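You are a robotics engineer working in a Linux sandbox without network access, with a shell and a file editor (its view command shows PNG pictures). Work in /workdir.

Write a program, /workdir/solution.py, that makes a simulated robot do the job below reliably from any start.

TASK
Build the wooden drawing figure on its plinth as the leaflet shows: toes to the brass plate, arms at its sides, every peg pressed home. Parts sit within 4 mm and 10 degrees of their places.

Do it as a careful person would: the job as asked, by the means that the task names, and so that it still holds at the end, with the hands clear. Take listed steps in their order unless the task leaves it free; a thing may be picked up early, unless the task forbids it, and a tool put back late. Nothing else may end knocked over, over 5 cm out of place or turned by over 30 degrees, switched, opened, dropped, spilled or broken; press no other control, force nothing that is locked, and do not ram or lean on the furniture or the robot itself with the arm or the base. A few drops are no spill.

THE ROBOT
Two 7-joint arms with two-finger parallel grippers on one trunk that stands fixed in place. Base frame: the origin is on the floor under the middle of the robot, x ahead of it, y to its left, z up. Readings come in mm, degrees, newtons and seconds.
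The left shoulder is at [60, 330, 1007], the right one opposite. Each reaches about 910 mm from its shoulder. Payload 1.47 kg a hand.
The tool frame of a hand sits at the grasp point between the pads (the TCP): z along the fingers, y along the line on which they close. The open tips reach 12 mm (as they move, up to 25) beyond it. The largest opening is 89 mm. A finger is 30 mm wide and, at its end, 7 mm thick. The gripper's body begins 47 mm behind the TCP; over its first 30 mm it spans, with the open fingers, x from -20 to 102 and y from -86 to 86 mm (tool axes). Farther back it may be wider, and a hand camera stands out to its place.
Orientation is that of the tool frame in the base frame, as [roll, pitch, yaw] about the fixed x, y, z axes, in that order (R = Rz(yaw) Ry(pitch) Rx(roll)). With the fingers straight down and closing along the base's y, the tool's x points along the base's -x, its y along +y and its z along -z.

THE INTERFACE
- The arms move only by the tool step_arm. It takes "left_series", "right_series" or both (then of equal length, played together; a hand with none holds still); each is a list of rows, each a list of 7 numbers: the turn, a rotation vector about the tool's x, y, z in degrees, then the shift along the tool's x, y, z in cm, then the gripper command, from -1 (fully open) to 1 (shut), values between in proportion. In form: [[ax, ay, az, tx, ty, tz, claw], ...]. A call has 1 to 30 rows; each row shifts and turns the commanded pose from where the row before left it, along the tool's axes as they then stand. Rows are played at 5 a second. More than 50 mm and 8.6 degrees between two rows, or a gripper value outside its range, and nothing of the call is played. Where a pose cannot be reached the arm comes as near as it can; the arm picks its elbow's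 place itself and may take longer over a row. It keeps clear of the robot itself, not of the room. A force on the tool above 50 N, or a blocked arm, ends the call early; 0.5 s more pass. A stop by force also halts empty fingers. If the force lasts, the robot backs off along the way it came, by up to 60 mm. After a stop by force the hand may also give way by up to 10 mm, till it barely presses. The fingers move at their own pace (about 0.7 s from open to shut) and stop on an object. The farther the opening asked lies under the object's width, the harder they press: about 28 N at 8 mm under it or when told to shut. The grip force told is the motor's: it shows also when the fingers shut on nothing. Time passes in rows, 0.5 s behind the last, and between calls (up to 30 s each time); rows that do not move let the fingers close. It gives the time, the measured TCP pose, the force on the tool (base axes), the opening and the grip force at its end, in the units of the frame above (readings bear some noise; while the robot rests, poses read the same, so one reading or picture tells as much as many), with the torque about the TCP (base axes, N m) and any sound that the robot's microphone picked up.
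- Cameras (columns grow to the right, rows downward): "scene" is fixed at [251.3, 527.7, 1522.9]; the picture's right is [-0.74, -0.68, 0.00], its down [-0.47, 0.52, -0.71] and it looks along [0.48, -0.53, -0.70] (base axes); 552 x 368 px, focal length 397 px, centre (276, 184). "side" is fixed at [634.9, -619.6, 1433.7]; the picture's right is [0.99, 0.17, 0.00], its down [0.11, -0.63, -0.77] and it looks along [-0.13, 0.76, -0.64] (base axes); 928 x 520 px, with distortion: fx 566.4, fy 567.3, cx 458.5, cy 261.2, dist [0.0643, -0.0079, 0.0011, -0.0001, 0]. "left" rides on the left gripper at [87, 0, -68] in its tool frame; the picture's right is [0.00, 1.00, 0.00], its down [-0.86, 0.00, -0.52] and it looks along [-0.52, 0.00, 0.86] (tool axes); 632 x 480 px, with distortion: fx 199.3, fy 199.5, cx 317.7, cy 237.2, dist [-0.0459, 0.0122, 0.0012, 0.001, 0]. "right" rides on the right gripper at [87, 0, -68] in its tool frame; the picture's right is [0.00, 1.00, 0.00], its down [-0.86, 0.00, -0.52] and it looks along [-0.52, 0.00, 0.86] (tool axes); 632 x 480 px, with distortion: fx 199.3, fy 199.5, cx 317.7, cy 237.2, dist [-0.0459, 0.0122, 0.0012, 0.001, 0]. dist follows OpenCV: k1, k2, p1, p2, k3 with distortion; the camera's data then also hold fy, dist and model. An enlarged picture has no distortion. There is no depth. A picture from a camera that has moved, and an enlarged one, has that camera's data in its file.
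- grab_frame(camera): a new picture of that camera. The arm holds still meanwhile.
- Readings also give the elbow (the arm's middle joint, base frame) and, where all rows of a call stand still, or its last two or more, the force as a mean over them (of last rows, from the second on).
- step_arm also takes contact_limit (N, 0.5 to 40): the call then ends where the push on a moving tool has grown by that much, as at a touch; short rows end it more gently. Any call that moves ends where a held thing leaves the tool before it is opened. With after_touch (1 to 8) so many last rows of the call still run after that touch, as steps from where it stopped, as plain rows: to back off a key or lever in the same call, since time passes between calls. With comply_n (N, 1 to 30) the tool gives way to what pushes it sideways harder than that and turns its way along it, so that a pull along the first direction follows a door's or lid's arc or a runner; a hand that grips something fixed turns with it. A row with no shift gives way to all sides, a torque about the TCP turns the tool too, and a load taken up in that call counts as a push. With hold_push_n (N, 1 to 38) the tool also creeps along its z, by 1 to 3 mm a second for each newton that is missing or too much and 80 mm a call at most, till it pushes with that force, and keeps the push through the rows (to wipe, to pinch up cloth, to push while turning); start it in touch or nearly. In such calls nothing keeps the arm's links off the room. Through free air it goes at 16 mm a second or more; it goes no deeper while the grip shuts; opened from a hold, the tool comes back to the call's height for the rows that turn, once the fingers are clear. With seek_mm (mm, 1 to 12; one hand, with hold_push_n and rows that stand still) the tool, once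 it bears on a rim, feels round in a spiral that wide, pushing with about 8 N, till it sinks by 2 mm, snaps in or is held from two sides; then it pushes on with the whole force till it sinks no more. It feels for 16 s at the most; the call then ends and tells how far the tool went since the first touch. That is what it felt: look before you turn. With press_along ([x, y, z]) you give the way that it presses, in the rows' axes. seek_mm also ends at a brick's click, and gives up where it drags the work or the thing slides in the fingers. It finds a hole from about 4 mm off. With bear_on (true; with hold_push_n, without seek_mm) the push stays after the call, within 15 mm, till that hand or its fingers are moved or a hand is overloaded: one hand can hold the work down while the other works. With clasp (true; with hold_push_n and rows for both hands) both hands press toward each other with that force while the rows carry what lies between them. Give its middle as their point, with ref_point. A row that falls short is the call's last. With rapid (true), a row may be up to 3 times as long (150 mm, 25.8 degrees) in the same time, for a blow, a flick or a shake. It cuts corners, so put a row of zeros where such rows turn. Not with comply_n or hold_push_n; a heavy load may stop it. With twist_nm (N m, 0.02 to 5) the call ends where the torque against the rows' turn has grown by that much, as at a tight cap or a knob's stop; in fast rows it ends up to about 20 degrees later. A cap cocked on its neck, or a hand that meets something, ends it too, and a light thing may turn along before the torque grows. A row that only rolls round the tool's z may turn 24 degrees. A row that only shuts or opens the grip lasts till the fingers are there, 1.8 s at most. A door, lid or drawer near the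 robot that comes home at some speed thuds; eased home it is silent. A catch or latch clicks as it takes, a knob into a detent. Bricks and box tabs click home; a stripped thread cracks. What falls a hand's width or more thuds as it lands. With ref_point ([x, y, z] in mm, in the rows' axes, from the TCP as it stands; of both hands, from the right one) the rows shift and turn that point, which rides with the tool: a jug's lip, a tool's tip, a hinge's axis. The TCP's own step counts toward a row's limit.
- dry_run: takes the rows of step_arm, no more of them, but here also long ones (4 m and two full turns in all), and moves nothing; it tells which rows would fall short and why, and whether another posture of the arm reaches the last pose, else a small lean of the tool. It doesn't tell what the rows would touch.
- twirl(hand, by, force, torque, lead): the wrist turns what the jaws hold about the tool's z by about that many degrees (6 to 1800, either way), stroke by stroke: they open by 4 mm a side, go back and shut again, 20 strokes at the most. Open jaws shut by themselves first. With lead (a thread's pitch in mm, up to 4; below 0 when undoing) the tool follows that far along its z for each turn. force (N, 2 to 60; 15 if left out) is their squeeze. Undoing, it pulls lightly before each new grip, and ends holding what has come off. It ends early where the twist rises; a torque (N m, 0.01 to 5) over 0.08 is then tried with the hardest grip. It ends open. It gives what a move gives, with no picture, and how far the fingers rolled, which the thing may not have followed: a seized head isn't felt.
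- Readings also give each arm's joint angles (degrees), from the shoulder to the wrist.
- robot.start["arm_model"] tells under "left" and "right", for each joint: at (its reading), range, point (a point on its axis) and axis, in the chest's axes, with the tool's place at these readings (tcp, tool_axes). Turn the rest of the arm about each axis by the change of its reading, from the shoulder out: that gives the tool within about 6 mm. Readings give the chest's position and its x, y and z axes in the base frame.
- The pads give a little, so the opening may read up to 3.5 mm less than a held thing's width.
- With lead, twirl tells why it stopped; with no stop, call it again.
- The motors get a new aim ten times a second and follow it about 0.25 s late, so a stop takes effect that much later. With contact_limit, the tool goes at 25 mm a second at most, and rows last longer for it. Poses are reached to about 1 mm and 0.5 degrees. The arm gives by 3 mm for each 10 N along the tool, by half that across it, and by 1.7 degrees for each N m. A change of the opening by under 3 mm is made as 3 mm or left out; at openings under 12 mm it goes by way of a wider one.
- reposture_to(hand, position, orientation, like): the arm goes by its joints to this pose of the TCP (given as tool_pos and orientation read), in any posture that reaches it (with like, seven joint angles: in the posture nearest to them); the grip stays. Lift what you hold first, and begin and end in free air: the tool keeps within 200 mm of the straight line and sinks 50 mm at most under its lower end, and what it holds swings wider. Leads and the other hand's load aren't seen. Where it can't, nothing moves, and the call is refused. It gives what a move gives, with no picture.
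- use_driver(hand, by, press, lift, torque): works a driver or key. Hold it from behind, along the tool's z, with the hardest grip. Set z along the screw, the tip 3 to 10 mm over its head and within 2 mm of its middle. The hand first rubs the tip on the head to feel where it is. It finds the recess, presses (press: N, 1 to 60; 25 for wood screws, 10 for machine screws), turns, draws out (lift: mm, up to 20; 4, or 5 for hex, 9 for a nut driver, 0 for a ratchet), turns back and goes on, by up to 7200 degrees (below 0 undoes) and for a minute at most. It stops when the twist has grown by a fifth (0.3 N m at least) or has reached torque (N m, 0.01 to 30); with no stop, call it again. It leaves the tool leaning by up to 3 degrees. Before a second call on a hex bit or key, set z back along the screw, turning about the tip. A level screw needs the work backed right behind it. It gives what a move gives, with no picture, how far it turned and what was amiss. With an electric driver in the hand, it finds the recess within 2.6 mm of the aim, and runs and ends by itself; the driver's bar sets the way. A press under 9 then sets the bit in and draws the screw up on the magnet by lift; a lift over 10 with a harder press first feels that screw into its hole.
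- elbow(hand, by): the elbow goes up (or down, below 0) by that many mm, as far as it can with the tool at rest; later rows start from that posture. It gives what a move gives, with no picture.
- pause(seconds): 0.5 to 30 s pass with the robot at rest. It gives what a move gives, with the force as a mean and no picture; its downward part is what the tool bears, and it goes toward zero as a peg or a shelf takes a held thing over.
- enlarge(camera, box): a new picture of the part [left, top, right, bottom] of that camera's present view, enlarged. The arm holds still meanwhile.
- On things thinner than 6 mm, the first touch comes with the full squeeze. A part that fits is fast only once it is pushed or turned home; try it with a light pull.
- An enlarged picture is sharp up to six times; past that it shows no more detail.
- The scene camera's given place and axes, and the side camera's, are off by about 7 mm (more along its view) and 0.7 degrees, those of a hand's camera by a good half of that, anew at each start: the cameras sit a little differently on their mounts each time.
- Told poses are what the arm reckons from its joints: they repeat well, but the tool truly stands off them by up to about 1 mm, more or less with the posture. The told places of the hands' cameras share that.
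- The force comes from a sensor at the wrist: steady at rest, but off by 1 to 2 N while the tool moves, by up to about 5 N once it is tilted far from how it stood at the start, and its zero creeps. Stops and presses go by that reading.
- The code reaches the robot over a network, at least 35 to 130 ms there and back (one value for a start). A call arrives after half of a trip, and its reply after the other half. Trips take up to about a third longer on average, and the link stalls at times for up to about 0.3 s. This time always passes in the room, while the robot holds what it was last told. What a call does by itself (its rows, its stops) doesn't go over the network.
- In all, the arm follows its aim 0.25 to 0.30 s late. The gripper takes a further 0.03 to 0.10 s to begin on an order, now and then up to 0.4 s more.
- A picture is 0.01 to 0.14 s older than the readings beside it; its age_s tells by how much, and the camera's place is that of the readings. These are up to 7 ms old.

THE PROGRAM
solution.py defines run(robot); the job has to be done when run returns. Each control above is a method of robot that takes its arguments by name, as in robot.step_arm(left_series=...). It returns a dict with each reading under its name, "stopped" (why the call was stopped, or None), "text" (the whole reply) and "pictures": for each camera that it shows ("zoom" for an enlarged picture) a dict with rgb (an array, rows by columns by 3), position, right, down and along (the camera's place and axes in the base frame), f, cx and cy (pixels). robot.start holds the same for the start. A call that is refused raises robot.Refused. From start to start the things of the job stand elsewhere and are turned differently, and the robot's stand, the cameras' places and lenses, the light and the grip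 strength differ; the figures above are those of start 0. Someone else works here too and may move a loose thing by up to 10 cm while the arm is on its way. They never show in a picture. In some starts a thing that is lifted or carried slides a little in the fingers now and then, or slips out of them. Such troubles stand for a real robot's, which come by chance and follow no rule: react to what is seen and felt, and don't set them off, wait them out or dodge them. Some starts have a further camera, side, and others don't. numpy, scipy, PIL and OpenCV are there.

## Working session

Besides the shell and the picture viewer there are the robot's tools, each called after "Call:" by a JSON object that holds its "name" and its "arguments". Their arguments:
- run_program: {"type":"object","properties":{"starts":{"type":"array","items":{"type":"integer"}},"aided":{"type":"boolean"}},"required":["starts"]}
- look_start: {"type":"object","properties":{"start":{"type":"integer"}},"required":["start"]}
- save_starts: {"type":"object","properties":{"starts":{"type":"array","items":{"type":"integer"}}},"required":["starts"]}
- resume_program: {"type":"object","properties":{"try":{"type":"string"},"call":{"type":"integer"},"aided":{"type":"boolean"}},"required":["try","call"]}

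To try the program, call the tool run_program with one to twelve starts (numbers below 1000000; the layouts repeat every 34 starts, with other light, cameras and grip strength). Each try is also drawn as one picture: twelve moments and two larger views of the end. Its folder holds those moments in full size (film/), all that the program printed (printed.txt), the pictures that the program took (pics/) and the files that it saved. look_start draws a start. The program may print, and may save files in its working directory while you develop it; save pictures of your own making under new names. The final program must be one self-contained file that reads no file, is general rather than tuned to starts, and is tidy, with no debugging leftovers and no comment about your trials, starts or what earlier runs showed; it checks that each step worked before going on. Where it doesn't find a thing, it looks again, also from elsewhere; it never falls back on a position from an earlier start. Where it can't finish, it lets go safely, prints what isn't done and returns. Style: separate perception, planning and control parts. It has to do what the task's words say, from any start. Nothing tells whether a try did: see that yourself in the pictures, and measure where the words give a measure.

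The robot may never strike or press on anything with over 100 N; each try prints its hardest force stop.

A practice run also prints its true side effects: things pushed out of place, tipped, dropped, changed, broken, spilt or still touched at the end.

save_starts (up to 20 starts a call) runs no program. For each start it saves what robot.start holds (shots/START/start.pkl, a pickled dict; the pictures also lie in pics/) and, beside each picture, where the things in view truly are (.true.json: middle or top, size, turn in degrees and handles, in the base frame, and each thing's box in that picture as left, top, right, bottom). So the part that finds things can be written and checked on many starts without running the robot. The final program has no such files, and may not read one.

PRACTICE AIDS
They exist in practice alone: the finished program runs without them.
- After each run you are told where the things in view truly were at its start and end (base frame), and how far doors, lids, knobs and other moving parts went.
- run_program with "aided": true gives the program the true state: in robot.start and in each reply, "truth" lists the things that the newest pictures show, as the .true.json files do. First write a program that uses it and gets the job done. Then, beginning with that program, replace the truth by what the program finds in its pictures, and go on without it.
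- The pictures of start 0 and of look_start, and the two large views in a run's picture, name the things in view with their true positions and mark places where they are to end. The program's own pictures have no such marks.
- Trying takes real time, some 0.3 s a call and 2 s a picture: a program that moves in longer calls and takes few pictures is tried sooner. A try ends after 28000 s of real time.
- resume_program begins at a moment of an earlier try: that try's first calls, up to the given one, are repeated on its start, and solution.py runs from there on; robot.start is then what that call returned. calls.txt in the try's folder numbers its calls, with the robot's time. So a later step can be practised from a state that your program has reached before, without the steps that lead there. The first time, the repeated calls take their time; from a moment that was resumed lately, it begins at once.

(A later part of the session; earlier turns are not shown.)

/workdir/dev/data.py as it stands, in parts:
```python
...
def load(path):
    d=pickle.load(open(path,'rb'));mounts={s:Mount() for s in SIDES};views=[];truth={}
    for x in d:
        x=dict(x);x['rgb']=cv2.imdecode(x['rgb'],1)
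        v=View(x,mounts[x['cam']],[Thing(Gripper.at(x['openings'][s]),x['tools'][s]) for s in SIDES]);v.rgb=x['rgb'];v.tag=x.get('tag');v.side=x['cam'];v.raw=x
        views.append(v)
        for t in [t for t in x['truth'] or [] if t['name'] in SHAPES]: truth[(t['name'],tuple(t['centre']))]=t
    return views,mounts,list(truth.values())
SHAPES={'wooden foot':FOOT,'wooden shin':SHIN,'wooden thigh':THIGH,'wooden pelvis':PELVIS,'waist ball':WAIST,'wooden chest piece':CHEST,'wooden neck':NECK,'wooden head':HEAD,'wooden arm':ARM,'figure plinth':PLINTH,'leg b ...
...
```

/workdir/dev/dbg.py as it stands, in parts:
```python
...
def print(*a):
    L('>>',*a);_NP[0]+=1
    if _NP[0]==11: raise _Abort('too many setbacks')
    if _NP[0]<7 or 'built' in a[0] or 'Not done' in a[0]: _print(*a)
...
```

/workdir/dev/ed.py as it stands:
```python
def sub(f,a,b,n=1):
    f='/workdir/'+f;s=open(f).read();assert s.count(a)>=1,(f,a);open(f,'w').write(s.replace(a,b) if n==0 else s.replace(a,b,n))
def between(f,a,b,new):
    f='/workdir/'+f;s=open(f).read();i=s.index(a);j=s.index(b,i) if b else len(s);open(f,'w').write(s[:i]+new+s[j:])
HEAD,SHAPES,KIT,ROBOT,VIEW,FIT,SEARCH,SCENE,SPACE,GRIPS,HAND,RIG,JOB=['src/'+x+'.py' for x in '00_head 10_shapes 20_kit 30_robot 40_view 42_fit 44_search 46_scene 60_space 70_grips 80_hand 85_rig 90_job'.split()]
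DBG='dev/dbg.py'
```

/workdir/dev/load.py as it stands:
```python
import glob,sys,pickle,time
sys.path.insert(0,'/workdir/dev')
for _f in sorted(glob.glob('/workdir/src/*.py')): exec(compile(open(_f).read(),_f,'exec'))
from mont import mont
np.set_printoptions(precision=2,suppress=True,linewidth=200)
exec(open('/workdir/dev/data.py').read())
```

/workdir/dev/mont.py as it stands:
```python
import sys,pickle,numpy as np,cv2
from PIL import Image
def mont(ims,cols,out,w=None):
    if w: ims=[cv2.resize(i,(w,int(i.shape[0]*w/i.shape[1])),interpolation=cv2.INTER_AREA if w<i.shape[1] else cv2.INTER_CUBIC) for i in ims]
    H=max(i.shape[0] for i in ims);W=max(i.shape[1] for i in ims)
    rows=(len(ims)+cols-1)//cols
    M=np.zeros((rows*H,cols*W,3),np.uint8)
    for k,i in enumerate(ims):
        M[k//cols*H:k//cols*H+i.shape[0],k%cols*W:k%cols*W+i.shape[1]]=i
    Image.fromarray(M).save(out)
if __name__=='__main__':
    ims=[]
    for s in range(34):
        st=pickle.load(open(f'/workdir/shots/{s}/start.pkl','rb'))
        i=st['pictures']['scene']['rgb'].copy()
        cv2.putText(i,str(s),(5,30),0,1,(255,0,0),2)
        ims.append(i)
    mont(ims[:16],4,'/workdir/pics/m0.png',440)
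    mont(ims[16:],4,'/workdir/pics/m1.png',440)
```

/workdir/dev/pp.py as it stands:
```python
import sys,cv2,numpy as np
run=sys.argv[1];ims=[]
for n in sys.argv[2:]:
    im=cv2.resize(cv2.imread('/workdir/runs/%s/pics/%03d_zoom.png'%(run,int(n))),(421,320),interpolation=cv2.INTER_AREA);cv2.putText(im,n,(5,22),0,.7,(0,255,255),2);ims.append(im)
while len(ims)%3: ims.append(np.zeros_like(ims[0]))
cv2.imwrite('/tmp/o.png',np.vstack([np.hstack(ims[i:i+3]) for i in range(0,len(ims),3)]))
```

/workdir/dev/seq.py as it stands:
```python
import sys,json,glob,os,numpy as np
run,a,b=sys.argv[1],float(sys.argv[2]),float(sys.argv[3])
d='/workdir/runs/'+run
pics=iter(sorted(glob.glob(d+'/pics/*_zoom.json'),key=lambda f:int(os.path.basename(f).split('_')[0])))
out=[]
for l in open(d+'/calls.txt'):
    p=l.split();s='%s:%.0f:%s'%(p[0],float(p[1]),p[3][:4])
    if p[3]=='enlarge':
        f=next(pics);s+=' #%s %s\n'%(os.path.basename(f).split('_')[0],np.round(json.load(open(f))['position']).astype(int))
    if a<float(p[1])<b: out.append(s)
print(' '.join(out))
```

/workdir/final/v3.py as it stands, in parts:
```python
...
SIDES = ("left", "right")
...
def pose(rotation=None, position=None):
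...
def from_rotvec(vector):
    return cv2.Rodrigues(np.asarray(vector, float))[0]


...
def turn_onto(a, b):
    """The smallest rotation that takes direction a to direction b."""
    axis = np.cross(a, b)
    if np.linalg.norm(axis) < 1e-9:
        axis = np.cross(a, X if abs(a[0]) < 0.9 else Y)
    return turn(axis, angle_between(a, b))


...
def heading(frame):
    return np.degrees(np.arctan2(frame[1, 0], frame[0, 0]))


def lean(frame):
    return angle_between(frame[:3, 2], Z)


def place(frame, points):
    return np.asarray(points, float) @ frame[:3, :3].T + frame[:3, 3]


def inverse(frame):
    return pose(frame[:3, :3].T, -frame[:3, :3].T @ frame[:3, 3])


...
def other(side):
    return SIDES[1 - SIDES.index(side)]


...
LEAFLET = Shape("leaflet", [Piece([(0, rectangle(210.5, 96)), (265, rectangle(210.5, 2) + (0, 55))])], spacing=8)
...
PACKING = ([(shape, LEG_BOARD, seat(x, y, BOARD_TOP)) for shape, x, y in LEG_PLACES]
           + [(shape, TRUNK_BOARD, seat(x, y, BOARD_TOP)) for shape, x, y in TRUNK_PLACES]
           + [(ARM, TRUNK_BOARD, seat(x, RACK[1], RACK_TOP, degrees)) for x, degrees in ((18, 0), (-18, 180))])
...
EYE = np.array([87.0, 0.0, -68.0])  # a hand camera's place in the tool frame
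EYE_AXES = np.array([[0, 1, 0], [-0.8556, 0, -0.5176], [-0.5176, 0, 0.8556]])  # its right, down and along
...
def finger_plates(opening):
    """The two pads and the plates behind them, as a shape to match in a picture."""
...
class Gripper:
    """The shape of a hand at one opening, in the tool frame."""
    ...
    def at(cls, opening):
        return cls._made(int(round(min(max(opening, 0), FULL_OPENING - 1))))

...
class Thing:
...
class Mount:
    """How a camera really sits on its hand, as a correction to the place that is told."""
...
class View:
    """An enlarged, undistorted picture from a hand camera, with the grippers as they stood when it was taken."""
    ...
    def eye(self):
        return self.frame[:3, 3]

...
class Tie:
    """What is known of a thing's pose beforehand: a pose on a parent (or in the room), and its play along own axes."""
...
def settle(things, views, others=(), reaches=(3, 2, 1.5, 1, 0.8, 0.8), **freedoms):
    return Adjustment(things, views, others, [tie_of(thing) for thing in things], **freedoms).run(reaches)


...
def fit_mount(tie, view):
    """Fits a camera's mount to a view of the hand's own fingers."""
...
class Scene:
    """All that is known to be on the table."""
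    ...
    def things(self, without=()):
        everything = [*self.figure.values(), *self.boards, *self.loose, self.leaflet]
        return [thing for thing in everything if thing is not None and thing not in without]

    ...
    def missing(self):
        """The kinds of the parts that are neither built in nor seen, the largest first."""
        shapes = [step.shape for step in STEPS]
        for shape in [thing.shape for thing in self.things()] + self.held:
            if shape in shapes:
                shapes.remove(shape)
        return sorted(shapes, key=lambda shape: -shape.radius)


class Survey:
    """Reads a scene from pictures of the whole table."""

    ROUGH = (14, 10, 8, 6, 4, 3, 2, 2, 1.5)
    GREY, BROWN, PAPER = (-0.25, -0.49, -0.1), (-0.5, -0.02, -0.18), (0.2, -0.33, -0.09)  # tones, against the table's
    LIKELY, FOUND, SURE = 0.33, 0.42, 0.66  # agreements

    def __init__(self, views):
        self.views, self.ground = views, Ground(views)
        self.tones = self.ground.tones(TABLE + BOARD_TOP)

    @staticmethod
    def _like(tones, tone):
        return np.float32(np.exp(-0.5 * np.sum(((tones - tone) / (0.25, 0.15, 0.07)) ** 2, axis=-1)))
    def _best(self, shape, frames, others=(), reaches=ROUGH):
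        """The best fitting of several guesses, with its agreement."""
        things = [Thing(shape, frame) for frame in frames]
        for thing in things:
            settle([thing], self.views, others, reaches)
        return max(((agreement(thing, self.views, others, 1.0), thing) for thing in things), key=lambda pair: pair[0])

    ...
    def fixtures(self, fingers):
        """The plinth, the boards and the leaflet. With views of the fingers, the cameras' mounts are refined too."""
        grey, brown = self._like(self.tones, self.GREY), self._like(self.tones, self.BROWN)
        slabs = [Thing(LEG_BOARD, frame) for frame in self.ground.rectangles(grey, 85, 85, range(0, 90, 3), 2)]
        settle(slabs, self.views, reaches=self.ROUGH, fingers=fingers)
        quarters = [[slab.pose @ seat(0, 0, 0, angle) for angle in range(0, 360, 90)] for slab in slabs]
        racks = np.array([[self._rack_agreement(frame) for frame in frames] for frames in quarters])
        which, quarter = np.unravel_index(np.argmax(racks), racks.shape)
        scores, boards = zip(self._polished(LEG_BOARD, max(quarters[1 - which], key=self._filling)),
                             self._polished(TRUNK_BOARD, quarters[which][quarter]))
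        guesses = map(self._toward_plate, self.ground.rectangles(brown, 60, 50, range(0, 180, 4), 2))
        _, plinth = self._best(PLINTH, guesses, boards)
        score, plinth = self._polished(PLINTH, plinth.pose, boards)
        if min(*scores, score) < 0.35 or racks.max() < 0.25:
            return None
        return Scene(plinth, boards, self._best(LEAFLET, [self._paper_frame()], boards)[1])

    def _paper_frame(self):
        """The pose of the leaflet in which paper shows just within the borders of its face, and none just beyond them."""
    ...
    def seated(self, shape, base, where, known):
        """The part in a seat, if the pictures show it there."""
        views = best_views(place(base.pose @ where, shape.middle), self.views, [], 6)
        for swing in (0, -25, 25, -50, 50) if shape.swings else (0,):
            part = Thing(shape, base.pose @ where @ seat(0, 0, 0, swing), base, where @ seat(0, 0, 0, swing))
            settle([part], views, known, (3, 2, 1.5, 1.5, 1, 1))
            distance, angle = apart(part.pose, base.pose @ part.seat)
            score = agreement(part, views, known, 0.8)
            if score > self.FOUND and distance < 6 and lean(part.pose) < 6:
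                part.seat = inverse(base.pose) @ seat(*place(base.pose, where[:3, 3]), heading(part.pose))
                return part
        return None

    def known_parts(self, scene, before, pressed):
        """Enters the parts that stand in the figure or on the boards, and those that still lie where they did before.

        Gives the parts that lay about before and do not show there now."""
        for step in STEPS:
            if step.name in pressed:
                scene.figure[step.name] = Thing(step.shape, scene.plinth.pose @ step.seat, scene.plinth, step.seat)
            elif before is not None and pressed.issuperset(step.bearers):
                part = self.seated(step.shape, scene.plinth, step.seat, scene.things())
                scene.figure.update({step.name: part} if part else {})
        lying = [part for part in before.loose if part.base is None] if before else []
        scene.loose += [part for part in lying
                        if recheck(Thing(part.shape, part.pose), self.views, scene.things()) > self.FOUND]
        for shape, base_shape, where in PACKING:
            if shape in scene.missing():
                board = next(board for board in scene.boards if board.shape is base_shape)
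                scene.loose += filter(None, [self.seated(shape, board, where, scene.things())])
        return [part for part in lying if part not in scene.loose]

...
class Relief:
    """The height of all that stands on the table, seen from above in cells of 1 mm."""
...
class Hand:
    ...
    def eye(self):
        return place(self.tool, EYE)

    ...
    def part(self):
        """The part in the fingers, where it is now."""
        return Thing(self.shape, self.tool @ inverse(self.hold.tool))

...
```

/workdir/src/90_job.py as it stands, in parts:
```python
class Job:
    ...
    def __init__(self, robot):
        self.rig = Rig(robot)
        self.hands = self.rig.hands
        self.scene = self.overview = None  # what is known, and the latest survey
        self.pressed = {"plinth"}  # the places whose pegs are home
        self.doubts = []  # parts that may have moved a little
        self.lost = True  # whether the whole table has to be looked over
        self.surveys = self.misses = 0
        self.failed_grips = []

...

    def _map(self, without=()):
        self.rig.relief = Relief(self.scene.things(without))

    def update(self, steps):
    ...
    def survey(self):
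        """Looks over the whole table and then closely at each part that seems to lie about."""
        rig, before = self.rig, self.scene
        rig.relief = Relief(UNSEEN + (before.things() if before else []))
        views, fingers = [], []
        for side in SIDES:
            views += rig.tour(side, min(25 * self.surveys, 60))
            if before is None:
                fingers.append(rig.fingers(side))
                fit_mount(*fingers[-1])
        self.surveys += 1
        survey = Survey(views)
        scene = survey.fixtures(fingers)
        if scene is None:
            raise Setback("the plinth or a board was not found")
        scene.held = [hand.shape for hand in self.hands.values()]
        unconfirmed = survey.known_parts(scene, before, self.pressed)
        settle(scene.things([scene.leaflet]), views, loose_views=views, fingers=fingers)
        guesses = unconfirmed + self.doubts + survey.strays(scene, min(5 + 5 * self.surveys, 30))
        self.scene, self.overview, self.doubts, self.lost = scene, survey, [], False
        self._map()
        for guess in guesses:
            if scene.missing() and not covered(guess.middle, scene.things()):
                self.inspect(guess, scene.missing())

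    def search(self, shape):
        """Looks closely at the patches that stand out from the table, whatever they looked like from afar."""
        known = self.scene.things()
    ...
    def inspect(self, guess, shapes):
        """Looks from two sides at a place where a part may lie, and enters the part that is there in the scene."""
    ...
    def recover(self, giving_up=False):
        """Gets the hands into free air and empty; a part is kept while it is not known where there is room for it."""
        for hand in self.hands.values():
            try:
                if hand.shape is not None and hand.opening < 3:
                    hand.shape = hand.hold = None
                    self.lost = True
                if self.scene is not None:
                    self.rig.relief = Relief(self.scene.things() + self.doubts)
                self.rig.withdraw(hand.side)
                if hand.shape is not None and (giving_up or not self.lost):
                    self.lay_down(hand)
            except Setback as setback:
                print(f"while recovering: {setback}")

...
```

```bash
cd /workdir; sed -n 150,200p src/44_search.py; sed -n 217,237p src/44_search.py; cat dev/s14.py | head -30; nproc; ls -d runs/*/dump.pkl | wc -l
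```

```text
    def _scores(self, view, centre, known):
        """For each rotation and each shift across the line of sight, how well the outline matches."""
        sight = unit(view.eye - centre)
        axes = turn_onto(Z, sight).T
        responses, half = self._responses(view, centre, axes, known)
        nearest = np.argmax(sight @ self.rotations @ self.directions.T, axis=1)
        onto = np.swapaxes(axes[:2] @ self.rotations, 1, 2)
        cells = np.round(self.points[nearest] @ onto / self.cell).astype(int) + half - self.WINDOW
        along = self.tangents[nearest] @ onto
        bins = np.round(np.arctan2(along[..., 0], -along[..., 1]) / np.pi * self.BINS).astype(int) % self.BINS
        windows = np.lib.stride_tricks.sliding_window_view(responses, (2 * self.WINDOW + 1,) * 2, (1, 2))
        scores = np.zeros((len(cells), *windows.shape[-2:]), np.uint16)
        for n in range(self.POINTS):
            scores += windows[bins[:, n], cells[:, n, 1], cells[:, n, 0]]
        return scores / np.float32(255 * self.POINTS), axes

    def guesses(self, centre, views, known, count):
        """The likeliest poses near a place, all different, each with its score."""
        maps = [self._scores(view, centre, known) for view in views]
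        promising = np.argsort(-sum(scores.max((1, 2)) for scores, _ in maps))[:200]
        shifts = np.moveaxis(np.mgrid[-7:8, -7:8, -4:5], 0, -1).reshape(-1, 3)
        total = 0
        for scores, axes in maps:
            columns, rows = np.clip(np.round(axes[:2] @ shifts.T).astype(int) + self.WINDOW, 0, 2 * self.WINDOW)
            total = total + scores[promising][:, rows, columns] / len(maps)
        middles = centre + shifts * self.cell
        total[middles[:, 2] < TABLE + self.rest[promising, None] - 2 * self.cell] = 0
        found = []
        for n in np.argsort(-total.max(1)):
            rotation, middle = self.rotations[promising[n]], middles[np.argmax(total[n])]
            frame = pose(rotation, middle - rotation @ self.shape.middle)
            if all(unlike(self.shape, frame, taken)[1] > 28 for _, taken in found):
                found.append((float(total[n].max()), frame))
            if len(found) == count:
                break
        return found


def likenesses(shape, frame, near):
    """The poses in which a shape looks as it does in a given one; of a round shape's, the nearest to another pose."""
    if shape.symmetry:
        return [frame @ pose(turn(Z, 360 * n / shape.symmetry)) for n in range(shape.symmetry)]
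    return [pose(turn_onto(near[:3, 2], frame[:3, 2]) @ near[:3, :3], frame[:3, 3])]


def unlike(shape, a, b):
    """How far a shape's middle is shifted, and by what angle it is turned, between two poses."""
    return (np.linalg.norm(place(a, shape.middle) - place(b, shape.middle)),
            min(apart(like, b)[1] for like in likenesses(shape, a, b)))



def match_near(shape, centre, views, known, close=False, expected=()):
    """The pose near a place in which a shape best fits the views, as a thing, with its agreement.

    Close views show the arm's own error, so they are fitted too. Expected poses are tried beside the likeliest."""
    views = best_views(centre, views, known, 5)

    def fit(frame, tilt=90.0):
        thing, trial = Thing(shape, frame), [copy.copy(view) for view in views]
        ties = [Rest(thing, [base for base in known if base.shape in BASES]),
                Tie(thing, frame, (50, 50, 50, tilt, tilt, 90), axes=frame[:3, :3].T)]
        Adjustment([thing], trial, known, ties, trial if close else ()).run((4, 3, 2.5, 2, 2, 1.5, 1.2, 1, 1), 80)
        return agreement(thing, trial, known, 0.6), thing

    guesses = Templates.of(shape).guesses(centre, views[:4], known, 5) if views else []
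    frames = [*expected, *(frame for score, frame in guesses if score > max(0.36, 0.88 * guesses[0][0]))]
    best = max(map(fit, frames), key=lambda pair: pair[0], default=(0.0, None))
    if best[0] > 0.3:
        rolls = [rolled(best[1].pose, angle) for angle in range(45, 360, 45) if shape is ARM]
        best = max(best, fit(toppled(best[1]), 0.5), *map(fit, rolls), key=lambda pair: pair[0])
    return best
exec(open('/workdir/dev/load.py').read());exec(open('/workdir/dev/s9.py').read())
for k,(name,views,sc,true) in enumerate(surveys(eval(sys.argv[1]))):
    if k%2!=int(sys.argv[2]) or not true: continue
    S=Survey(views);known=sc.things();out=[]
    for sh,c in true:
        vs=best_views(c,views,known,5);g=Templates.of(sh).guesses(c,vs[:4],known,1)
        s,p=match_near(sh,c,views,known)
        out.append('%s %.2f/%.2f'%(sh.name[:5],g[0][0] if g else 0,s))
    print(name[4:],' '.join(out),flush=True)
2
77
```

```bash
cd /workdir; cat dev/s9.py; grep -n "class Rest" -A24 src/42_fit.py
```

```text
# survey cases from full runs: (label, views, known things, true lying parts)
def surveys(pats=('031_start*','037_start*','038_start*','039_start*','04*'),every=False):
    for pat in pats:
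      for path in sorted(glob.glob('/workdir/runs/'+pat)):
        run=path.split('/')[-1];d,mounts,view=rundump(run[:-1]+'['+run[-1]+']')
        ev=[e for e in d['events'] if e[0]=='survey']
        for k,e in enumerate(ev[:3] if not every else ev):
            ns=[n for n in range(e[1],e[2]) if abs(d['views'][n]['f']/d['views'][0]['f']-1)<.02 or 0][:8]
            ns=[n for n in ns if n<e[1]+10];views=[view(n) for n in ns];sc=undump(e[3]);T={}
            for v in views:
                for t in v.raw['truth'] or []: T[t['name'],tuple(np.round(np.array(t['centre'])/3))]=t
            sc.loose=[p for p in sc.loose if p.base is not None];kn=sc.things()
            true=[]
            for t in T.values():
                if t['name'] in SHAPES and SHAPES[t['name']] not in (*BASES,LEAFLET) and min([np.linalg.norm(p.middle-t['centre']) for p in kn]+[np.linalg.norm(c-t['centre']) for _,c in true])>8: true.append((SHAPES[t['name']],np.array(t['centre'],float)))
            yield '%s#%d'%(run,k),views,sc,true
110:class Rest:
111-    """A loose thing lies with some point on the table, on a board or on the plinth."""
112-    thing: Thing
113-    bases: list
114-
115-    def equations(self):
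116-        corners = place(self.thing.pose, self.thing.shape.corners)
117-        supports = [(corners, TABLE)]
118-        for base in self.bases:
119-            slab, local = base.shape.hulls[0], place(inverse(base.pose), corners)
120-            top = slab.corners[:, 2].max()
121-            supports.append((corners[slab.depth(local * (1, 1, 0) + top / 2 * Z) > 1.5], TABLE + top))
122-        lowest, level = min(((over[np.argmin(over[:, 2])], level) for over, level in supports if len(over)),
123-                            key=lambda support: abs(support[0][2] - support[1]))
124-        return [(self.thing, carried(lowest - self.thing.middle)[2:3] / 0.3)], np.array([level - lowest[2]]) / 0.3
125-
126-
127-def carried(lever):
128-    """How a shift and a turn of a body move a frame at the end of a lever."""
129-    result = np.eye(6)
130-    result[:3, 3:] = np.cross(lever, np.eye(3))
131-    return result
132-
133-
134-class Adjustment:
```

```bash
cd /workdir; cat dev/load.py | cut -c1-260; sed -n 1,50p src/40_view.py
```

```text
import glob,sys,pickle,time
sys.path.insert(0,'/workdir/dev')
for _f in sorted(glob.glob('/workdir/src/*.py')): exec(compile(open(_f).read(),_f,'exec'))
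from mont import mont
np.set_printoptions(precision=2,suppress=True,linewidth=200)
exec(open('/workdir/dev/data.py').read())


# ======================================================================================================================
# PERCEPTION
# ======================================================================================================================

@dataclass(eq=False)
class Thing:
    shape: Shape
    pose: np.ndarray
    base: object = None  # the thing that it is seated in
    seat: np.ndarray = None  # its pose there

    @property
    def middle(self):
        return place(self.pose, self.shape.middle)


@dataclass(eq=False)
class Mount:
    """How a camera really sits on its hand, as a correction to the place that is told."""
    correction: np.ndarray = field(default_factory=lambda: np.eye(4))


class View:
    """An enlarged, undistorted picture from a hand camera, with the grippers as they stood when it was taken."""

    def __init__(self, picture, mount, grippers):
        self.told = pose(np.stack([picture[axis] for axis in ("right", "down", "along")], 1), picture["position"])
        self.mount, self.grippers = mount, grippers
        self.correction = np.eye(4)  # for the error of the arm in this posture
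        self.f, self.centre = float(picture["f"]), np.array([picture["cx"], picture["cy"]], float) - 0.5
        self.size = np.array(picture["rgb"].shape[1::-1])
        self.colours = tones(picture["rgb"])
        self.tensor = edge_tensor(self.colours)
        self.grain = float(np.sqrt(np.median(self.tensor[::4, ::4, 0] + self.tensor[::4, ::4, 2])))

    @property
    def frame(self):
        return self.told @ self.mount.correction @ self.correction

    @property
    def eye(self):
        return self.frame[:3, 3]

    def project(self, points):
        local = place(inverse(self.frame), points)
        return self.centre + self.f * local[..., :2] / np.maximum(local[..., 2:], 1)

    def shows(self, points, border=4):
```

```bash
cd /workdir; grep -n "def rundump" -A14 dev/data.py | cut -c1-260
cat > dev/q2.py <<'E'
# seat scores of the first survey, replayed as in the run
exec(open('/workdir/dev/load.py').read())
import os
def first(path):
    d=pickle.load(open(path+'/dump.pkl','rb'))
    if 'views' not in d or len(d['views'])<10 or not d['views'][0]['truth']: return None
    ev=[e for e in d['events'] if e[0]=='survey']
    if not ev or ev[0][1]!=0: return None
    mounts={s:Mount() for s in SIDES};views=[];fingers=[];T={};f0=d['views'][0]['f']
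    for r in d['views'][:10]:
        p=dict(r);p['rgb']=cv2.imdecode(r['rgb'],1)
        v=View(p,mounts[r['cam']],[Thing(Gripper.at(r['openings'][s]),r['tools'][s]) for s in SIDES]);v.rgb=p['rgb']
        for t in r['truth'] or []: T[t['name'],tuple(np.round(np.array(t['centre'])/3))]=t
        if r['f']/f0>1.3:
            tool=r['tools'][r['cam']]
            fingers.append((Tie(Thing(finger_plates(r['openings'][r['cam']]),tool),tool,(0.3,0.3,3,0.1,0.1,0.1),axes=turn_onto(Z,20*Z-EYE)),v));fit_mount(*fingers[-1])
            if len(fingers)==2: break
        else: views.append(v)
    return views,fingers,list(T.values())
def scores(S,sc,T):
    out=[]
    for shape,bs,where in PACKING:
        board=next(b for b in sc.boards if b.shape is bs);AG=[];old=agreement
        def ag(*a,**k):
            AG.append(old(*a,**k));return AG[-1]
        globals()['agreement']=ag
        r=S.seated(shape,board,where,sc.things());globals()['agreement']=old
        if r: sc.loose.append(r)
        mid=place(board.pose@where,shape.middle)
        there=any(SHAPES.get(t['name']) is shape and np.linalg.norm(mid-t['centre'])<9 and t['tilt']<6 for t in T)
        out.append((shape.name,there,max(AG),r is not None))
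    return out
if __name__=='__main__':
    k=int(sys.argv[1]);R=[]
    for n,path in enumerate(sorted(glob.glob('/workdir/runs/*/dump.pkl'))):
        if n%2!=k: continue
        path=os.path.dirname(path);c=first(path)
        if c is None: continue
        views,fingers,T=c;S=Survey(views);sc=S.fixtures(fingers)
        if sc is None: print(path,'NOSCENE');continue
        a=scores(S,sc,T)
        sc.loose=[]
        settle(sc.things([sc.leaflet]),views,loose_views=views,fingers=fingers)
        b=scores(S,sc,T)
        R.append((os.path.basename(path),a,b))
        pickle.dump(R,open('/tmp/q2_%d.pkl'%k,'wb'))
E
export OMP_NUM_THREADS=1 OPENBLAS_NUM_THREADS=1; (timeout 560 python3 dev/q2.py 0 & timeout 560 python3 dev/q2.py 1; wait) 2>&1 | tail
```

```text
29:def rundump(pat):
30-    d=pickle.load(open(sorted(glob.glob('/workdir/runs/%s*/dump.pkl'%pat))[-1],'rb'));mounts={s:Mount(d['mounts'][s].copy()) for s in SIDES}
31-    def view(n):
32-        x=dict(d['views'][n]);x['rgb']=cv2.imdecode(x['rgb'],1)
33-        v=View(x,mounts[x['cam']],[Thing(Gripper.at(x['openings'][s]),x['tools'][s]) for s in SIDES]);v.rgb=x['rgb'];v.side=x['cam'];v.raw=x;v.n=n;return v
34-    return d,mounts,view
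35-def undump(sd):
36-    T=[Thing(BY[n],p.copy()) for n,p,_ in sd['things']];k=len(sd['figure'])
37-    sc=Scene(T[0],T[k:k+2],T[-1])
38-    for name,t in zip(sd['figure'][1:],T[1:k]):
39-        t.base=T[0];t.seat=[s for s in STEPS if s.name==name][0].seat;sc.figure[name]=t
40-    sc.loose=T[k+2:-1]
41-    for t,(_,_,seated) in zip(sc.loose,sd['things'][k+2:-1]):
42-        if seated: t.base=min(sc.boards,key=lambda b:np.linalg.norm(b.middle-t.middle));t.seat=inverse(t.base.pose)@t.pose
43-    return sc
```

```bash
cd /workdir; cat > dev/q3.py <<'E'
import pickle,numpy as np
R=pickle.load(open('/tmp/q2_0.pkl','rb'))+pickle.load(open('/tmp/q2_1.pkl','rb'));print(len(R))
for k,lab in ((1,'as is'),(2,'settled')):
    print(lab)
    for nm in dict.fromkeys(x[0] for x in R[0][1]):
        P=np.sort([x[2] for r in R for x in r[k] if x[0]==nm and x[1]]);A=np.sort([x[2] for r in R for x in r[k] if x[0]==nm and not x[1]])
        print(' %-10s present %d low'%(nm,len(P)),P[:5].round(2),'med %.2f'%np.median(P),'| absent %d high'%len(A),A[-5:].round(2))
    print([(r[0],x[0],round(x[2],2),x[1]) for r in R for x in r[k] if x[1]!=x[3]])
E
python3 dev/q3.py
```

```text
70
as is
 foot       present 63 low [0.49 0.53 0.53 0.56 0.56] med 0.68 | absent 77 high [0.08 0.09 0.09 0.22 0.22]
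 shin       present 76 low [0.43 0.52 0.56 0.58 0.59] med 0.67 | absent 64 high [0.11 0.11 0.11 0.14 0.14]
 thigh      present 97 low [0.45 0.47 0.51 0.52 0.54] med 0.67 | absent 43 high [0.08 0.08 0.08 0.08 0.09]
 waist ball present 42 low [0.61 0.66 0.72 0.73 0.74] med 0.82 | absent 28 high [0.05 0.05 0.05 0.06 0.06]
 neck       present 47 low [0.59 0.6  0.62 0.66 0.66] med 0.77 | absent 23 high [0.12 0.13 0.13 0.14 0.14]
 head       present 70 low [0.65 0.66 0.7  0.71 0.71] med 0.83 | absent 0 high []
 pelvis     present 68 low [0.6  0.64 0.7  0.73 0.74] med 0.83 | absent 2 high [0.03 0.04]
 chest      present 20 low [0.63 0.66 0.67 0.69 0.7 ] med 0.74 | absent 50 high [0.08 0.08 0.1  0.11 0.15]
 arm        present 139 low [0.51 0.55 0.57 0.58 0.58] med 0.71 | absent 1 high [0.16]
[]
settled
 foot       present 63 low [0.55 0.63 0.63 0.65 0.66] med 0.71 | absent 77 high [0.08 0.09 0.09 0.21 0.22]
 shin       present 76 low [0.47 0.61 0.62 0.63 0.64] med 0.70 | absent 64 high [0.11 0.11 0.11 0.11 0.12]
 thigh      present 97 low [0.48 0.59 0.6  0.61 0.62] med 0.70 | absent 43 high [0.07 0.07 0.08 0.09 0.09]
 waist ball present 42 low [0.81 0.82 0.83 0.83 0.84] med 0.87 | absent 28 high [0.05 0.05 0.06 0.06 0.06]
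 neck       present 47 low [0.75 0.75 0.76 0.76 0.77] med 0.82 | absent 23 high [0.12 0.12 0.12 0.13 0.14]
 head       present 70 low [0.79 0.81 0.81 0.82 0.82] med 0.87 | absent 0 high []
 pelvis     present 68 low [0.82 0.82 0.82 0.83 0.83] med 0.87 | absent 2 high [0.04 0.04]
 chest      present 20 low [0.76 0.76 0.77 0.78 0.78] med 0.80 | absent 50 high [0.09 0.09 0.09 0.12 0.15]
 arm        present 139 low [0.65 0.66 0.66 0.67 0.68] med 0.75 | absent 1 high [0.16]
[]
```

```bash
cd /workdir; cat > dev/q4.py <<'E'
# replay of the first survey from the pictures that a clean run saved
__name__='x';exec(open('/workdir/dev/q2.py').read())
import json
def clean_first(run):
    fs=sorted(glob.glob('/workdir/runs/%s/pics/*_zoom.json'%run),key=lambda f:int(os.path.basename(f).split('_')[0]))[:10]
    mounts={s:Mount() for s in SIDES};views=[];fingers=[];side='left';f0=None
    for f in fs:
        p=json.load(open(f));p['rgb']=cv2.imread(f[:-5]+'.png')[...,::-1].copy();f0=f0 or p['f']
        cam=pose(np.stack([p[a] for a in ('right','down','along')],1),p['position']);tool=cam@inverse(pose(EYE_AXES.T,EYE))
        fing=p['f']/f0>1.3;op=40 if fing else 88.8
        v=View(p,mounts[side],[Thing(Gripper.at(op),tool)]);v.rgb=p['rgb']
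        if fing:
            fingers.append((Tie(Thing(finger_plates(op),tool),tool,(0.3,0.3,3,0.1,0.1,0.1),axes=turn_onto(Z,20*Z-EYE)),v));fit_mount(*fingers[-1]);side='right'
            if len(fingers)==2: break
        else: views.append(v)
    return views,fingers
for run in sys.argv[1:]:
    views,fingers=clean_first(run);S=Survey(views);sc=S.fixtures(fingers)
    print(run,[(b.pose[:2,3].round(1),round(heading(b.pose),1)) for b in sc.boards]);print([(n,round(s,2),f) for n,_,s,f in scores(S,sc,[])]);sc.loose=[]
    settle(sc.things([sc.leaflet]),views,loose_views=views,fingers=fingers)
    print([(b.pose[:2,3].round(1),round(heading(b.pose),1)) for b in sc.boards]);print([(n,round(s,2),f) for n,_,s,f in scores(S,sc,[])])
E
python3 dev/q4.py 053_start3001
```

```text
053_start3001 [(array([662.7, 191.2]), np.float64(-93.5)), (array([ 667.6, -203.7]), np.float64(-90.0))]
[('foot', 0.62, True), ('foot', 0.6, True), ('shin', 0.05, False), ('shin', 0.08, False), ('thigh', 0.52, True), ('thigh', 0.04, False), ('waist ball', 0.04, False), ('neck', 0.06, False), ('head', 0.71, True), ('pelvis', 0.68, True), ('chest', 0.09, False), ('arm', 0.62, True), ('arm', 0.58, True)]
[(array([662.9, 192.7]), np.float64(-93.4)), (array([ 667.6, -202.6]), np.float64(-90.0))]
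[('foot', 0.76, True), ('foot', 0.71, True), ('shin', 0.07, False), ('shin', 0.08, False), ('thigh', 0.64, True), ('thigh', 0.04, False), ('waist ball', 0.05, False), ('neck', 0.09, False), ('head', 0.83, True), ('pelvis', 0.79, True), ('chest', 0.1, False), ('arm', 0.71, True), ('arm', 0.7, True)]
```

```bash
cd /workdir; python3 dev/seq.py 056_start3001 90 250 | grep -o "#.*" | tr '\n' ' '; echo; cat runs/053_start3001/pics/034_zoom.json; echo; python3 dev/pp.py 053_start3001 18 28 34 44 46 99 106 144 186
```

```text
#085 [ 430 -420 1060] #088 [ 430 -420 1060] #101 [749 297 913] #108 [562 295 862] #122 [ 728 -300  928] #132 [ 541 -300  877] #144 [660 283 890] #152 [433 283 860] #164 [810 311 910] #171 [635 274 859] #187 [ 663 -141  866] #193 [434 -57 866] #199 [ 669 -293  890] #207 [ 443 -294  860] 
{"position": [639.8, 320.2, 1084.9], "right": [-0.0035, -0.9838, 0.1795], "down": [-0.9262, 0.0708, 0.3703], "along": [-0.377, -0.165, -0.9114], "f": 361.4, "cx": 317.2, "cy": 364.8, "age_s": 0.053}
```

View /tmp/o.png

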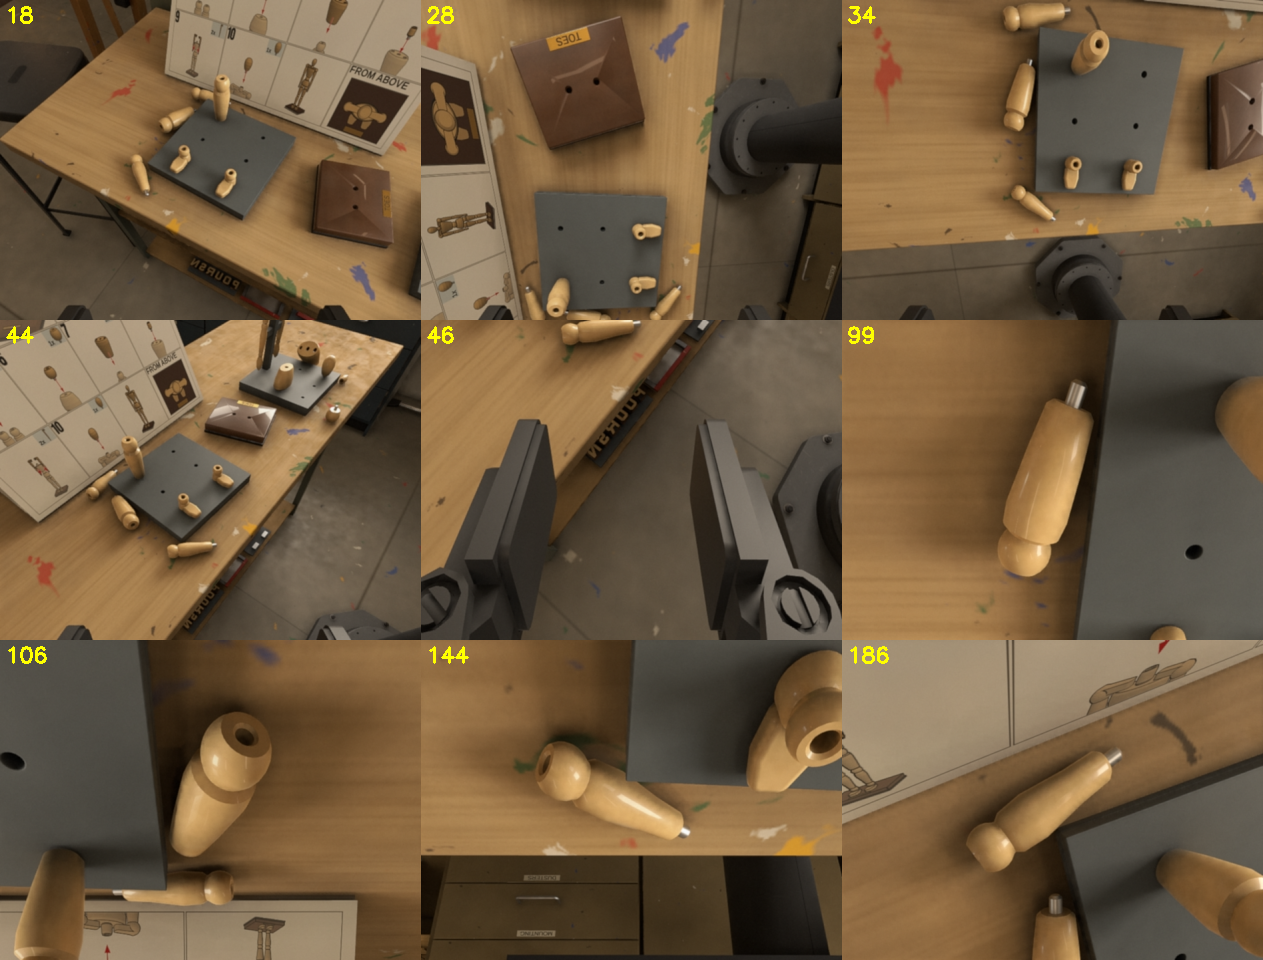

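```bash
cd /workdir; cat > dev/q5.py <<'E'
import sys;args=sys.argv[1:];sys.argv=sys.argv[:1]
exec(open('/workdir/dev/q4.py').read())
R=np.random.default_rng(int(args[1]))
for k in range(7):
    views,fingers=clean_first(args[0])
    for v in views+[f[1] for f in fingers]:
        v.told=v.told@pose(from_rotvec(R.normal(0,5e-5,3)),R.normal(0,.04,3))
    for f in fingers: f[1].mount.correction=np.eye(4);fit_mount(*f)
    S=Survey(views);sc=S.fixtures(fingers)
    a=scores(S,sc,[]);p=(sc.boards[0].pose[:2,3].round(1),round(float(heading(sc.boards[0].pose)),1));sc.loose=[]
    settle(sc.things([sc.leaflet]),views,loose_views=views,fingers=fingers);b=scores(S,sc,[])
    print(*p,[(round(s,2),int(f)) for n,_,s,f in a[:6]],'|',sc.boards[0].pose[:2,3].round(1),[(round(s,2),int(f)) for n,_,s,f in b[:6]],flush=True)
E
export OMP_NUM_THREADS=1 OPENBLAS_NUM_THREADS=1; (python3 dev/q5.py 053_start3001 0 & python3 dev/q5.py 053_start3001 1; wait)
```

```text
[662.6 191.2] -93.5 [(0.6, 1), (0.6, 1), (0.05, 0), (0.08, 0), (0.5, 1), (0.04, 0)] | [662.9 192.7] [(0.76, 1), (0.71, 1), (0.07, 0), (0.08, 0), (0.64, 1), (0.04, 0)]
[662.7 191. ] -93.5 [(0.62, 1), (0.6, 1), (0.06, 0), (0.08, 0), (0.51, 1), (0.04, 0)] | [662.9 192.7] [(0.76, 1), (0.71, 1), (0.07, 0), (0.08, 0), (0.64, 1), (0.04, 0)]
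[662.7 191.3] -93.5 [(0.64, 1), (0.6, 1), (0.05, 0), (0.08, 0), (0.52, 1), (0.04, 0)] | [662.9 193.5] [(0.76, 1), (0.74, 1), (0.07, 0), (0.08, 0), (0.73, 1), (0.04, 0)]
[662.6 190.9] -93.5 [(0.6, 1), (0.6, 1), (0.06, 0), (0.08, 0), (0.5, 1), (0.04, 0)] | [662.9 192.7] [(0.76, 1), (0.71, 1), (0.07, 0), (0.08, 0), (0.64, 1), (0.04, 0)]
[662.7 191.4] -93.5 [(0.62, 1), (0.59, 1), (0.05, 0), (0.08, 0), (0.52, 1), (0.04, 0)] | [662.9 193.5] [(0.76, 1), (0.74, 1), (0.07, 0), (0.08, 0), (0.73, 1), (0.04, 0)]
[662.7 191. ] -93.5 [(0.62, 1), (0.6, 1), (0.06, 0), (0.07, 0), (0.51, 1), (0.04, 0)] | [662.9 192.7] [(0.76, 1), (0.71, 1), (0.07, 0), (0.08, 0), (0.64, 1), (0.04, 0)]
[661.6 188.8] -93.3 [(0.55, 1), (0.54, 1), (0.07, 0), (0.08, 0), (0.4, 0), (0.06, 0)] | [662.2 190.2] [(0.56, 1), (0.53, 1), (0.06, 0), (0.08, 0), (0.51, 1), (0.06, 0)]
[662.7 191.1] -93.5 [(0.64, 1), (0.6, 1), (0.05, 0), (0.07, 0), (0.51, 1), (0.04, 0)] | [663.  192.7] [(0.76, 1), (0.71, 1), (0.07, 0), (0.08, 0), (0.64, 1), (0.04, 0)]
[662.6 190.7] -93.5 [(0.6, 1), (0.6, 1), (0.06, 0), (0.08, 0), (0.5, 1), (0.05, 0)] | [662.8 192.6] [(0.76, 1), (0.71, 1), (0.07, 0), (0.08, 0), (0.64, 1), (0.04, 0)]
[662.6 190.7] -93.5 [(0.62, 1), (0.6, 1), (0.06, 0), (0.08, 0), (0.51, 1), (0.04, 0)] | [662.6 192.5] [(0.75, 1), (0.71, 1), (0.07, 0), (0.08, 0), (0.64, 1), (0.04, 0)]
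[662.7 191.3] -93.5 [(0.62, 1), (0.59, 1), (0.05, 0), (0.08, 0), (0.52, 1), (0.04, 0)] | [662.9 192.7] [(0.76, 1), (0.71, 1), (0.07, 0), (0.08, 0), (0.64, 1), (0.04, 0)]
[662.6 191. ] -93.5 [(0.6, 1), (0.6, 1), (0.06, 0), (0.08, 0), (0.5, 1), (0.05, 0)] | [662.9 192.7] [(0.76, 1), (0.71, 1), (0.07, 0), (0.08, 0), (0.64, 1), (0.04, 0)]
[662.7 191.1] -93.5 [(0.62, 1), (0.6, 1), (0.05, 0), (0.07, 0), (0.52, 1), (0.04, 0)] | [663.  192.8] [(0.76, 1), (0.71, 1), (0.07, 0), (0.08, 0), (0.64, 1), (0.04, 0)]
[662.7 191.2] -93.5 [(0.63, 1), (0.6, 1), (0.05, 0), (0.07, 0), (0.51, 1), (0.04, 0)] | [662.9 192.8] [(0.76, 1), (0.71, 1), (0.07, 0), (0.08, 0), (0.64, 1), (0.04, 0)]
```

```bash
cd /workdir; python3 dev/seq.py 053_start3010 560 1010 | sed -E 's/( [0-9]+:[0-9]+:repo)+/ R/g; s/ ([0-9]+):([0-9]+):step/ s\1/g' | cut -c1-120
```

```text
415:560:repo R s417 418:563:enla #462 [ 390 -105  908]
 419:563:enla #463 [595  64 976]
 s420 421:565:enla #465 [396 -72 882]
 422:565:enla #466 [595  64 976]
 s423 s424 s425 s426 427:572:enla #472 [405 -56 869]
 R s437 438:586:enla #483 [610 -66 886]
 R s447 448:597:enla #493 [403  82 911]
 R s459 460:612:enla #506 [ 368 -164  817]
 s461 s462 s463 s464 s465 s466 s467 s468 s469 s470 s471 s472 s473 474:628:enla #520 [ 368 -164  817]
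 475:628:enla #521 [610 -67 903]
 s476 R s489 490:649:enla #537 [406 145 922]
 s491 s492 s493 s494 s495 496:658:enla #543 [405 145 920]
 R s508 509:675:enla #557 [437 -56 868]
 R s515 516:682:enla #564 [514 198 886]
 R s521 522:689:enla #570 [707  59 935]
 s523 s524 s525 s526 s527 s528 s529 s530 s531 s532 s533 534:704:enla #582 [707  59 935]
 535:704:enla #583 [438 -58 913]
 s536 R s547 548:726:enla #597 [462 352 837]
 s549 s550 s551 s552 s553 554:735:enla #603 [462 352 838]
 R s556 557:738:enla #606 [462 352 838]
 s558 R s563 564:746:enla #613 [ 427   68 1094]
 R s571 572:756:enla #622 [ 657   73 1061]
 R s576 577:762:enla #627 [ 630  319 1052]
 R s584 585:773:enla #635 [ 419  405 1033]
 R s594 595:786:enla #645 [ 408  -74 1044]
 R s603 604:796:enla #655 [ 642  -39 1053]
 R s608 609:802:enla #660 [ 618 -292 1134]
 R s614 615:809:enla #666 [ 434 -469 1070]
 R s625 626:844:enla #678 [591 571 887]
 R s632 633:852:enla #685 [364 487 887]
 R s642 643:869:enla #695 [ 569 -147  943]
 R s648 649:875:enla #701 [ 382 -147  891]
 R s658 659:888:enla #712 [552 400 891]
 R s664 665:895:enla #718 [323 483 891]
 R s669 670:902:enla #723 [587 538 891]
 R s677 678:911:enla #731 [358 454 891]
 R s685 686:919:enla #739 [556 222 854]
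 R s692 693:927:enla #747 [327 138 855]
 R s703 704:940:enla #758 [ 554 -173  855]
 R s709 710:946:enla #764 [324 -89 855]
 R s719 720:958:enla #774 [558  98 909]
 R s725 726:965:enla #780 [ 519 -126  879]
 R s739 740:984:enla #795 [ 832 -190  906]
 R s744 745:988:enla #800 [ 820 -375  855]
 R s756 757:1004:enla #812 [521 118 885]
 R
```

```bash
cd /workdir; python3 dev/pp.py 053_start3010 34 597 603 606 627 635; sed -n 548,565p runs/053_start3010/calls.txt | tr '\n' ';'
```

```text
548 726.3 s enlarge;549 727.3 s step_arm;550 730.4 s step_arm;551 731.4 s step_arm;552 733.1 s step_arm;553 734.4 s step_arm;554 734.7 s enlarge;555 736.1 s reposture_to;556 737.1 s step_arm;557 737.6 s enlarge;558 740.1 s step_arm;559 741.4 s reposture_to;560 742.6 s reposture_to;561 743.9 s reposture_to;562 745.2 s reposture_to;563 746.0 s step_arm;564 746.1 s enlarge;565 747.8 s reposture_to;
```

View /tmp/o.png

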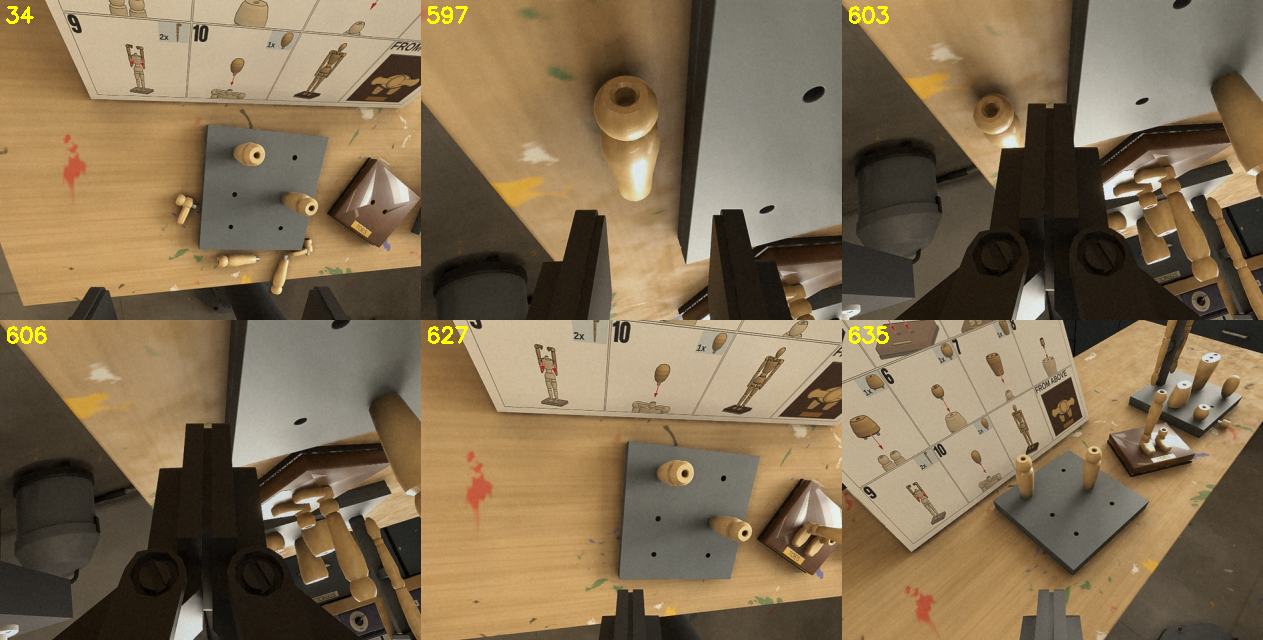

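```bash
cd /workdir; grep -n "_map(" src/*.py | wc -l; grep -n "_map([a-z\[]" src/*.py; grep -n "self.FOUND\|self.LIKELY\|self.SURE" src/*.py; python3 - <<'E'
exec(open('/workdir/dev/ed.py').read())
sub(SCENE,'''        return sorted(shapes, key=lambda shape: -shape.radius)
''','''        return sorted(shapes, key=lambda shape: -shape.radius)

    def packing(self):
        """The seats in which the parts come: the kind of part, its board and its pose there."""
        return [(shape, board, where) for shape, base, where in PACKING for board in self.boards if board.shape is base]

    def suspects(self):
        """The missing parts as they would stand on the boards, where they may have been overlooked."""
        return [Thing(shape, board.pose @ where) for shape, board, where in self.packing() if shape in self.missing()]
''')
sub(SCENE,"    LIKELY, FOUND, SURE = 0.33, 0.42, 0.66  # agreements","    SEATED, LIKELY, FOUND, SURE = 0.3, 0.33, 0.42, 0.66  # agreements")
sub(SCENE,"if score > self.FOUND and distance < 6 and lean(part.pose) < 6:","if score > self.SEATED and distance < 6 and lean(part.pose) < 6:")
sub(SCENE,'''        for shape, base_shape, where in PACKING:
            if shape in scene.missing():
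                board = next(board for board in scene.boards if board.shape is base_shape)
''','''        for shape, board, where in scene.packing():
            if shape in scene.missing():
''')
sub(SCENE,'''        return Scene(plinth, boards, self._best(LEAFLET, [self._paper_frame()], boards)[1])
''','''        scene = Scene(plinth, boards, self._best(LEAFLET, [self._paper_frame()], boards)[1])
        self.refine(scene, fingers)
        return scene

    def refine(self, scene, fingers):
        """Fits all that is known, and the views, to each other."""
        settle(scene.things([scene.leaflet]), self.views, loose_views=self.views, fingers=fingers)
''')
sub(JOB,"        settle(scene.things([scene.leaflet]), views, loose_views=views, fingers=fingers)\n","        survey.refine(scene, fingers)\n")
sub(JOB,'''        self.doubts = []  # parts that may have moved a little
''','''        self.doubts = []  # parts that may have moved a little
        self.suspects = []  # parts that may stand where none was seen
''')
sub(JOB,'''    def _map(self, without=()):
        self.rig.relief = Relief(self.scene.things(without))
''','''    def _map(self, extra=()):
        self.rig.relief = Relief([*self.scene.things(), *self.suspects, *extra])
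''')
sub(JOB,'''                self.inspect(guess, scene.missing())

''','''                self.inspect(guess, scene.missing())
        self.suspects = scene.suspects()

''')
sub(JOB,"                    self.rig.relief = Relief(self.scene.things() + self.doubts)\n","                    self._map(self.doubts)\n")
E
grep -n "def survey" -A30 src/90_job.py
```

```text
7
src/90_job.py:81:    def _map(self, without=()):
src/46_scene.py:245:            if score > self.FOUND and distance < 6 and lean(part.pose) < 6:
src/46_scene.py:262:                        if recheck(Thing(part.shape, part.pose), self.views, scene.things()) > self.FOUND]
src/46_scene.py:286:                if score > self.LIKELY and all(overlap(part, thing) < 4 for thing in known):
src/46_scene.py:288:                    if score > self.SURE:
97:    def survey(self):
98-        """Looks over the whole table and then closely at each part that seems to lie about."""
99-        rig, before = self.rig, self.scene
100-        rig.relief = Relief(UNSEEN + (before.things() if before else []))
101-        views, fingers = [], []
102-        for side in SIDES:
103-            views += rig.tour(side, min(25 * self.surveys, 60))
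104-            if before is None:
105-                fingers.append(rig.fingers(side))
106-                fit_mount(*fingers[-1])
107-        self.surveys += 1
108-        survey = Survey(views)
109-        scene = survey.fixtures(fingers)
110-        if scene is None:
111-            raise Setback("the plinth or a board was not found")
112-        scene.held = [hand.shape for hand in self.hands.values()]
113-        unconfirmed = survey.known_parts(scene, before, self.pressed)
114-        survey.refine(scene, fingers)
115-        guesses = unconfirmed + self.doubts + survey.strays(scene, min(5 + 5 * self.surveys, 30))
116-        self.scene, self.overview, self.doubts, self.lost = scene, survey, [], False
117-        self._map()
118-        for guess in guesses:
119-            if scene.missing() and not covered(guess.middle, scene.things()):
120-                self.inspect(guess, scene.missing())
121-        self.suspects = scene.suspects()
122-
123-    def search(self, shape):
124-        """Looks closely at the patches that stand out from the table, whatever they looked like from afar."""
125-        known = self.scene.things()
126-        points = self.overview.places(shape, self.overview.cues(known), known, 2 + 2 * self.surveys)
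127-        return any(self.inspect(Thing(shape, pose(None, point - shape.middle)), [shape]) for point in points[:16])
```

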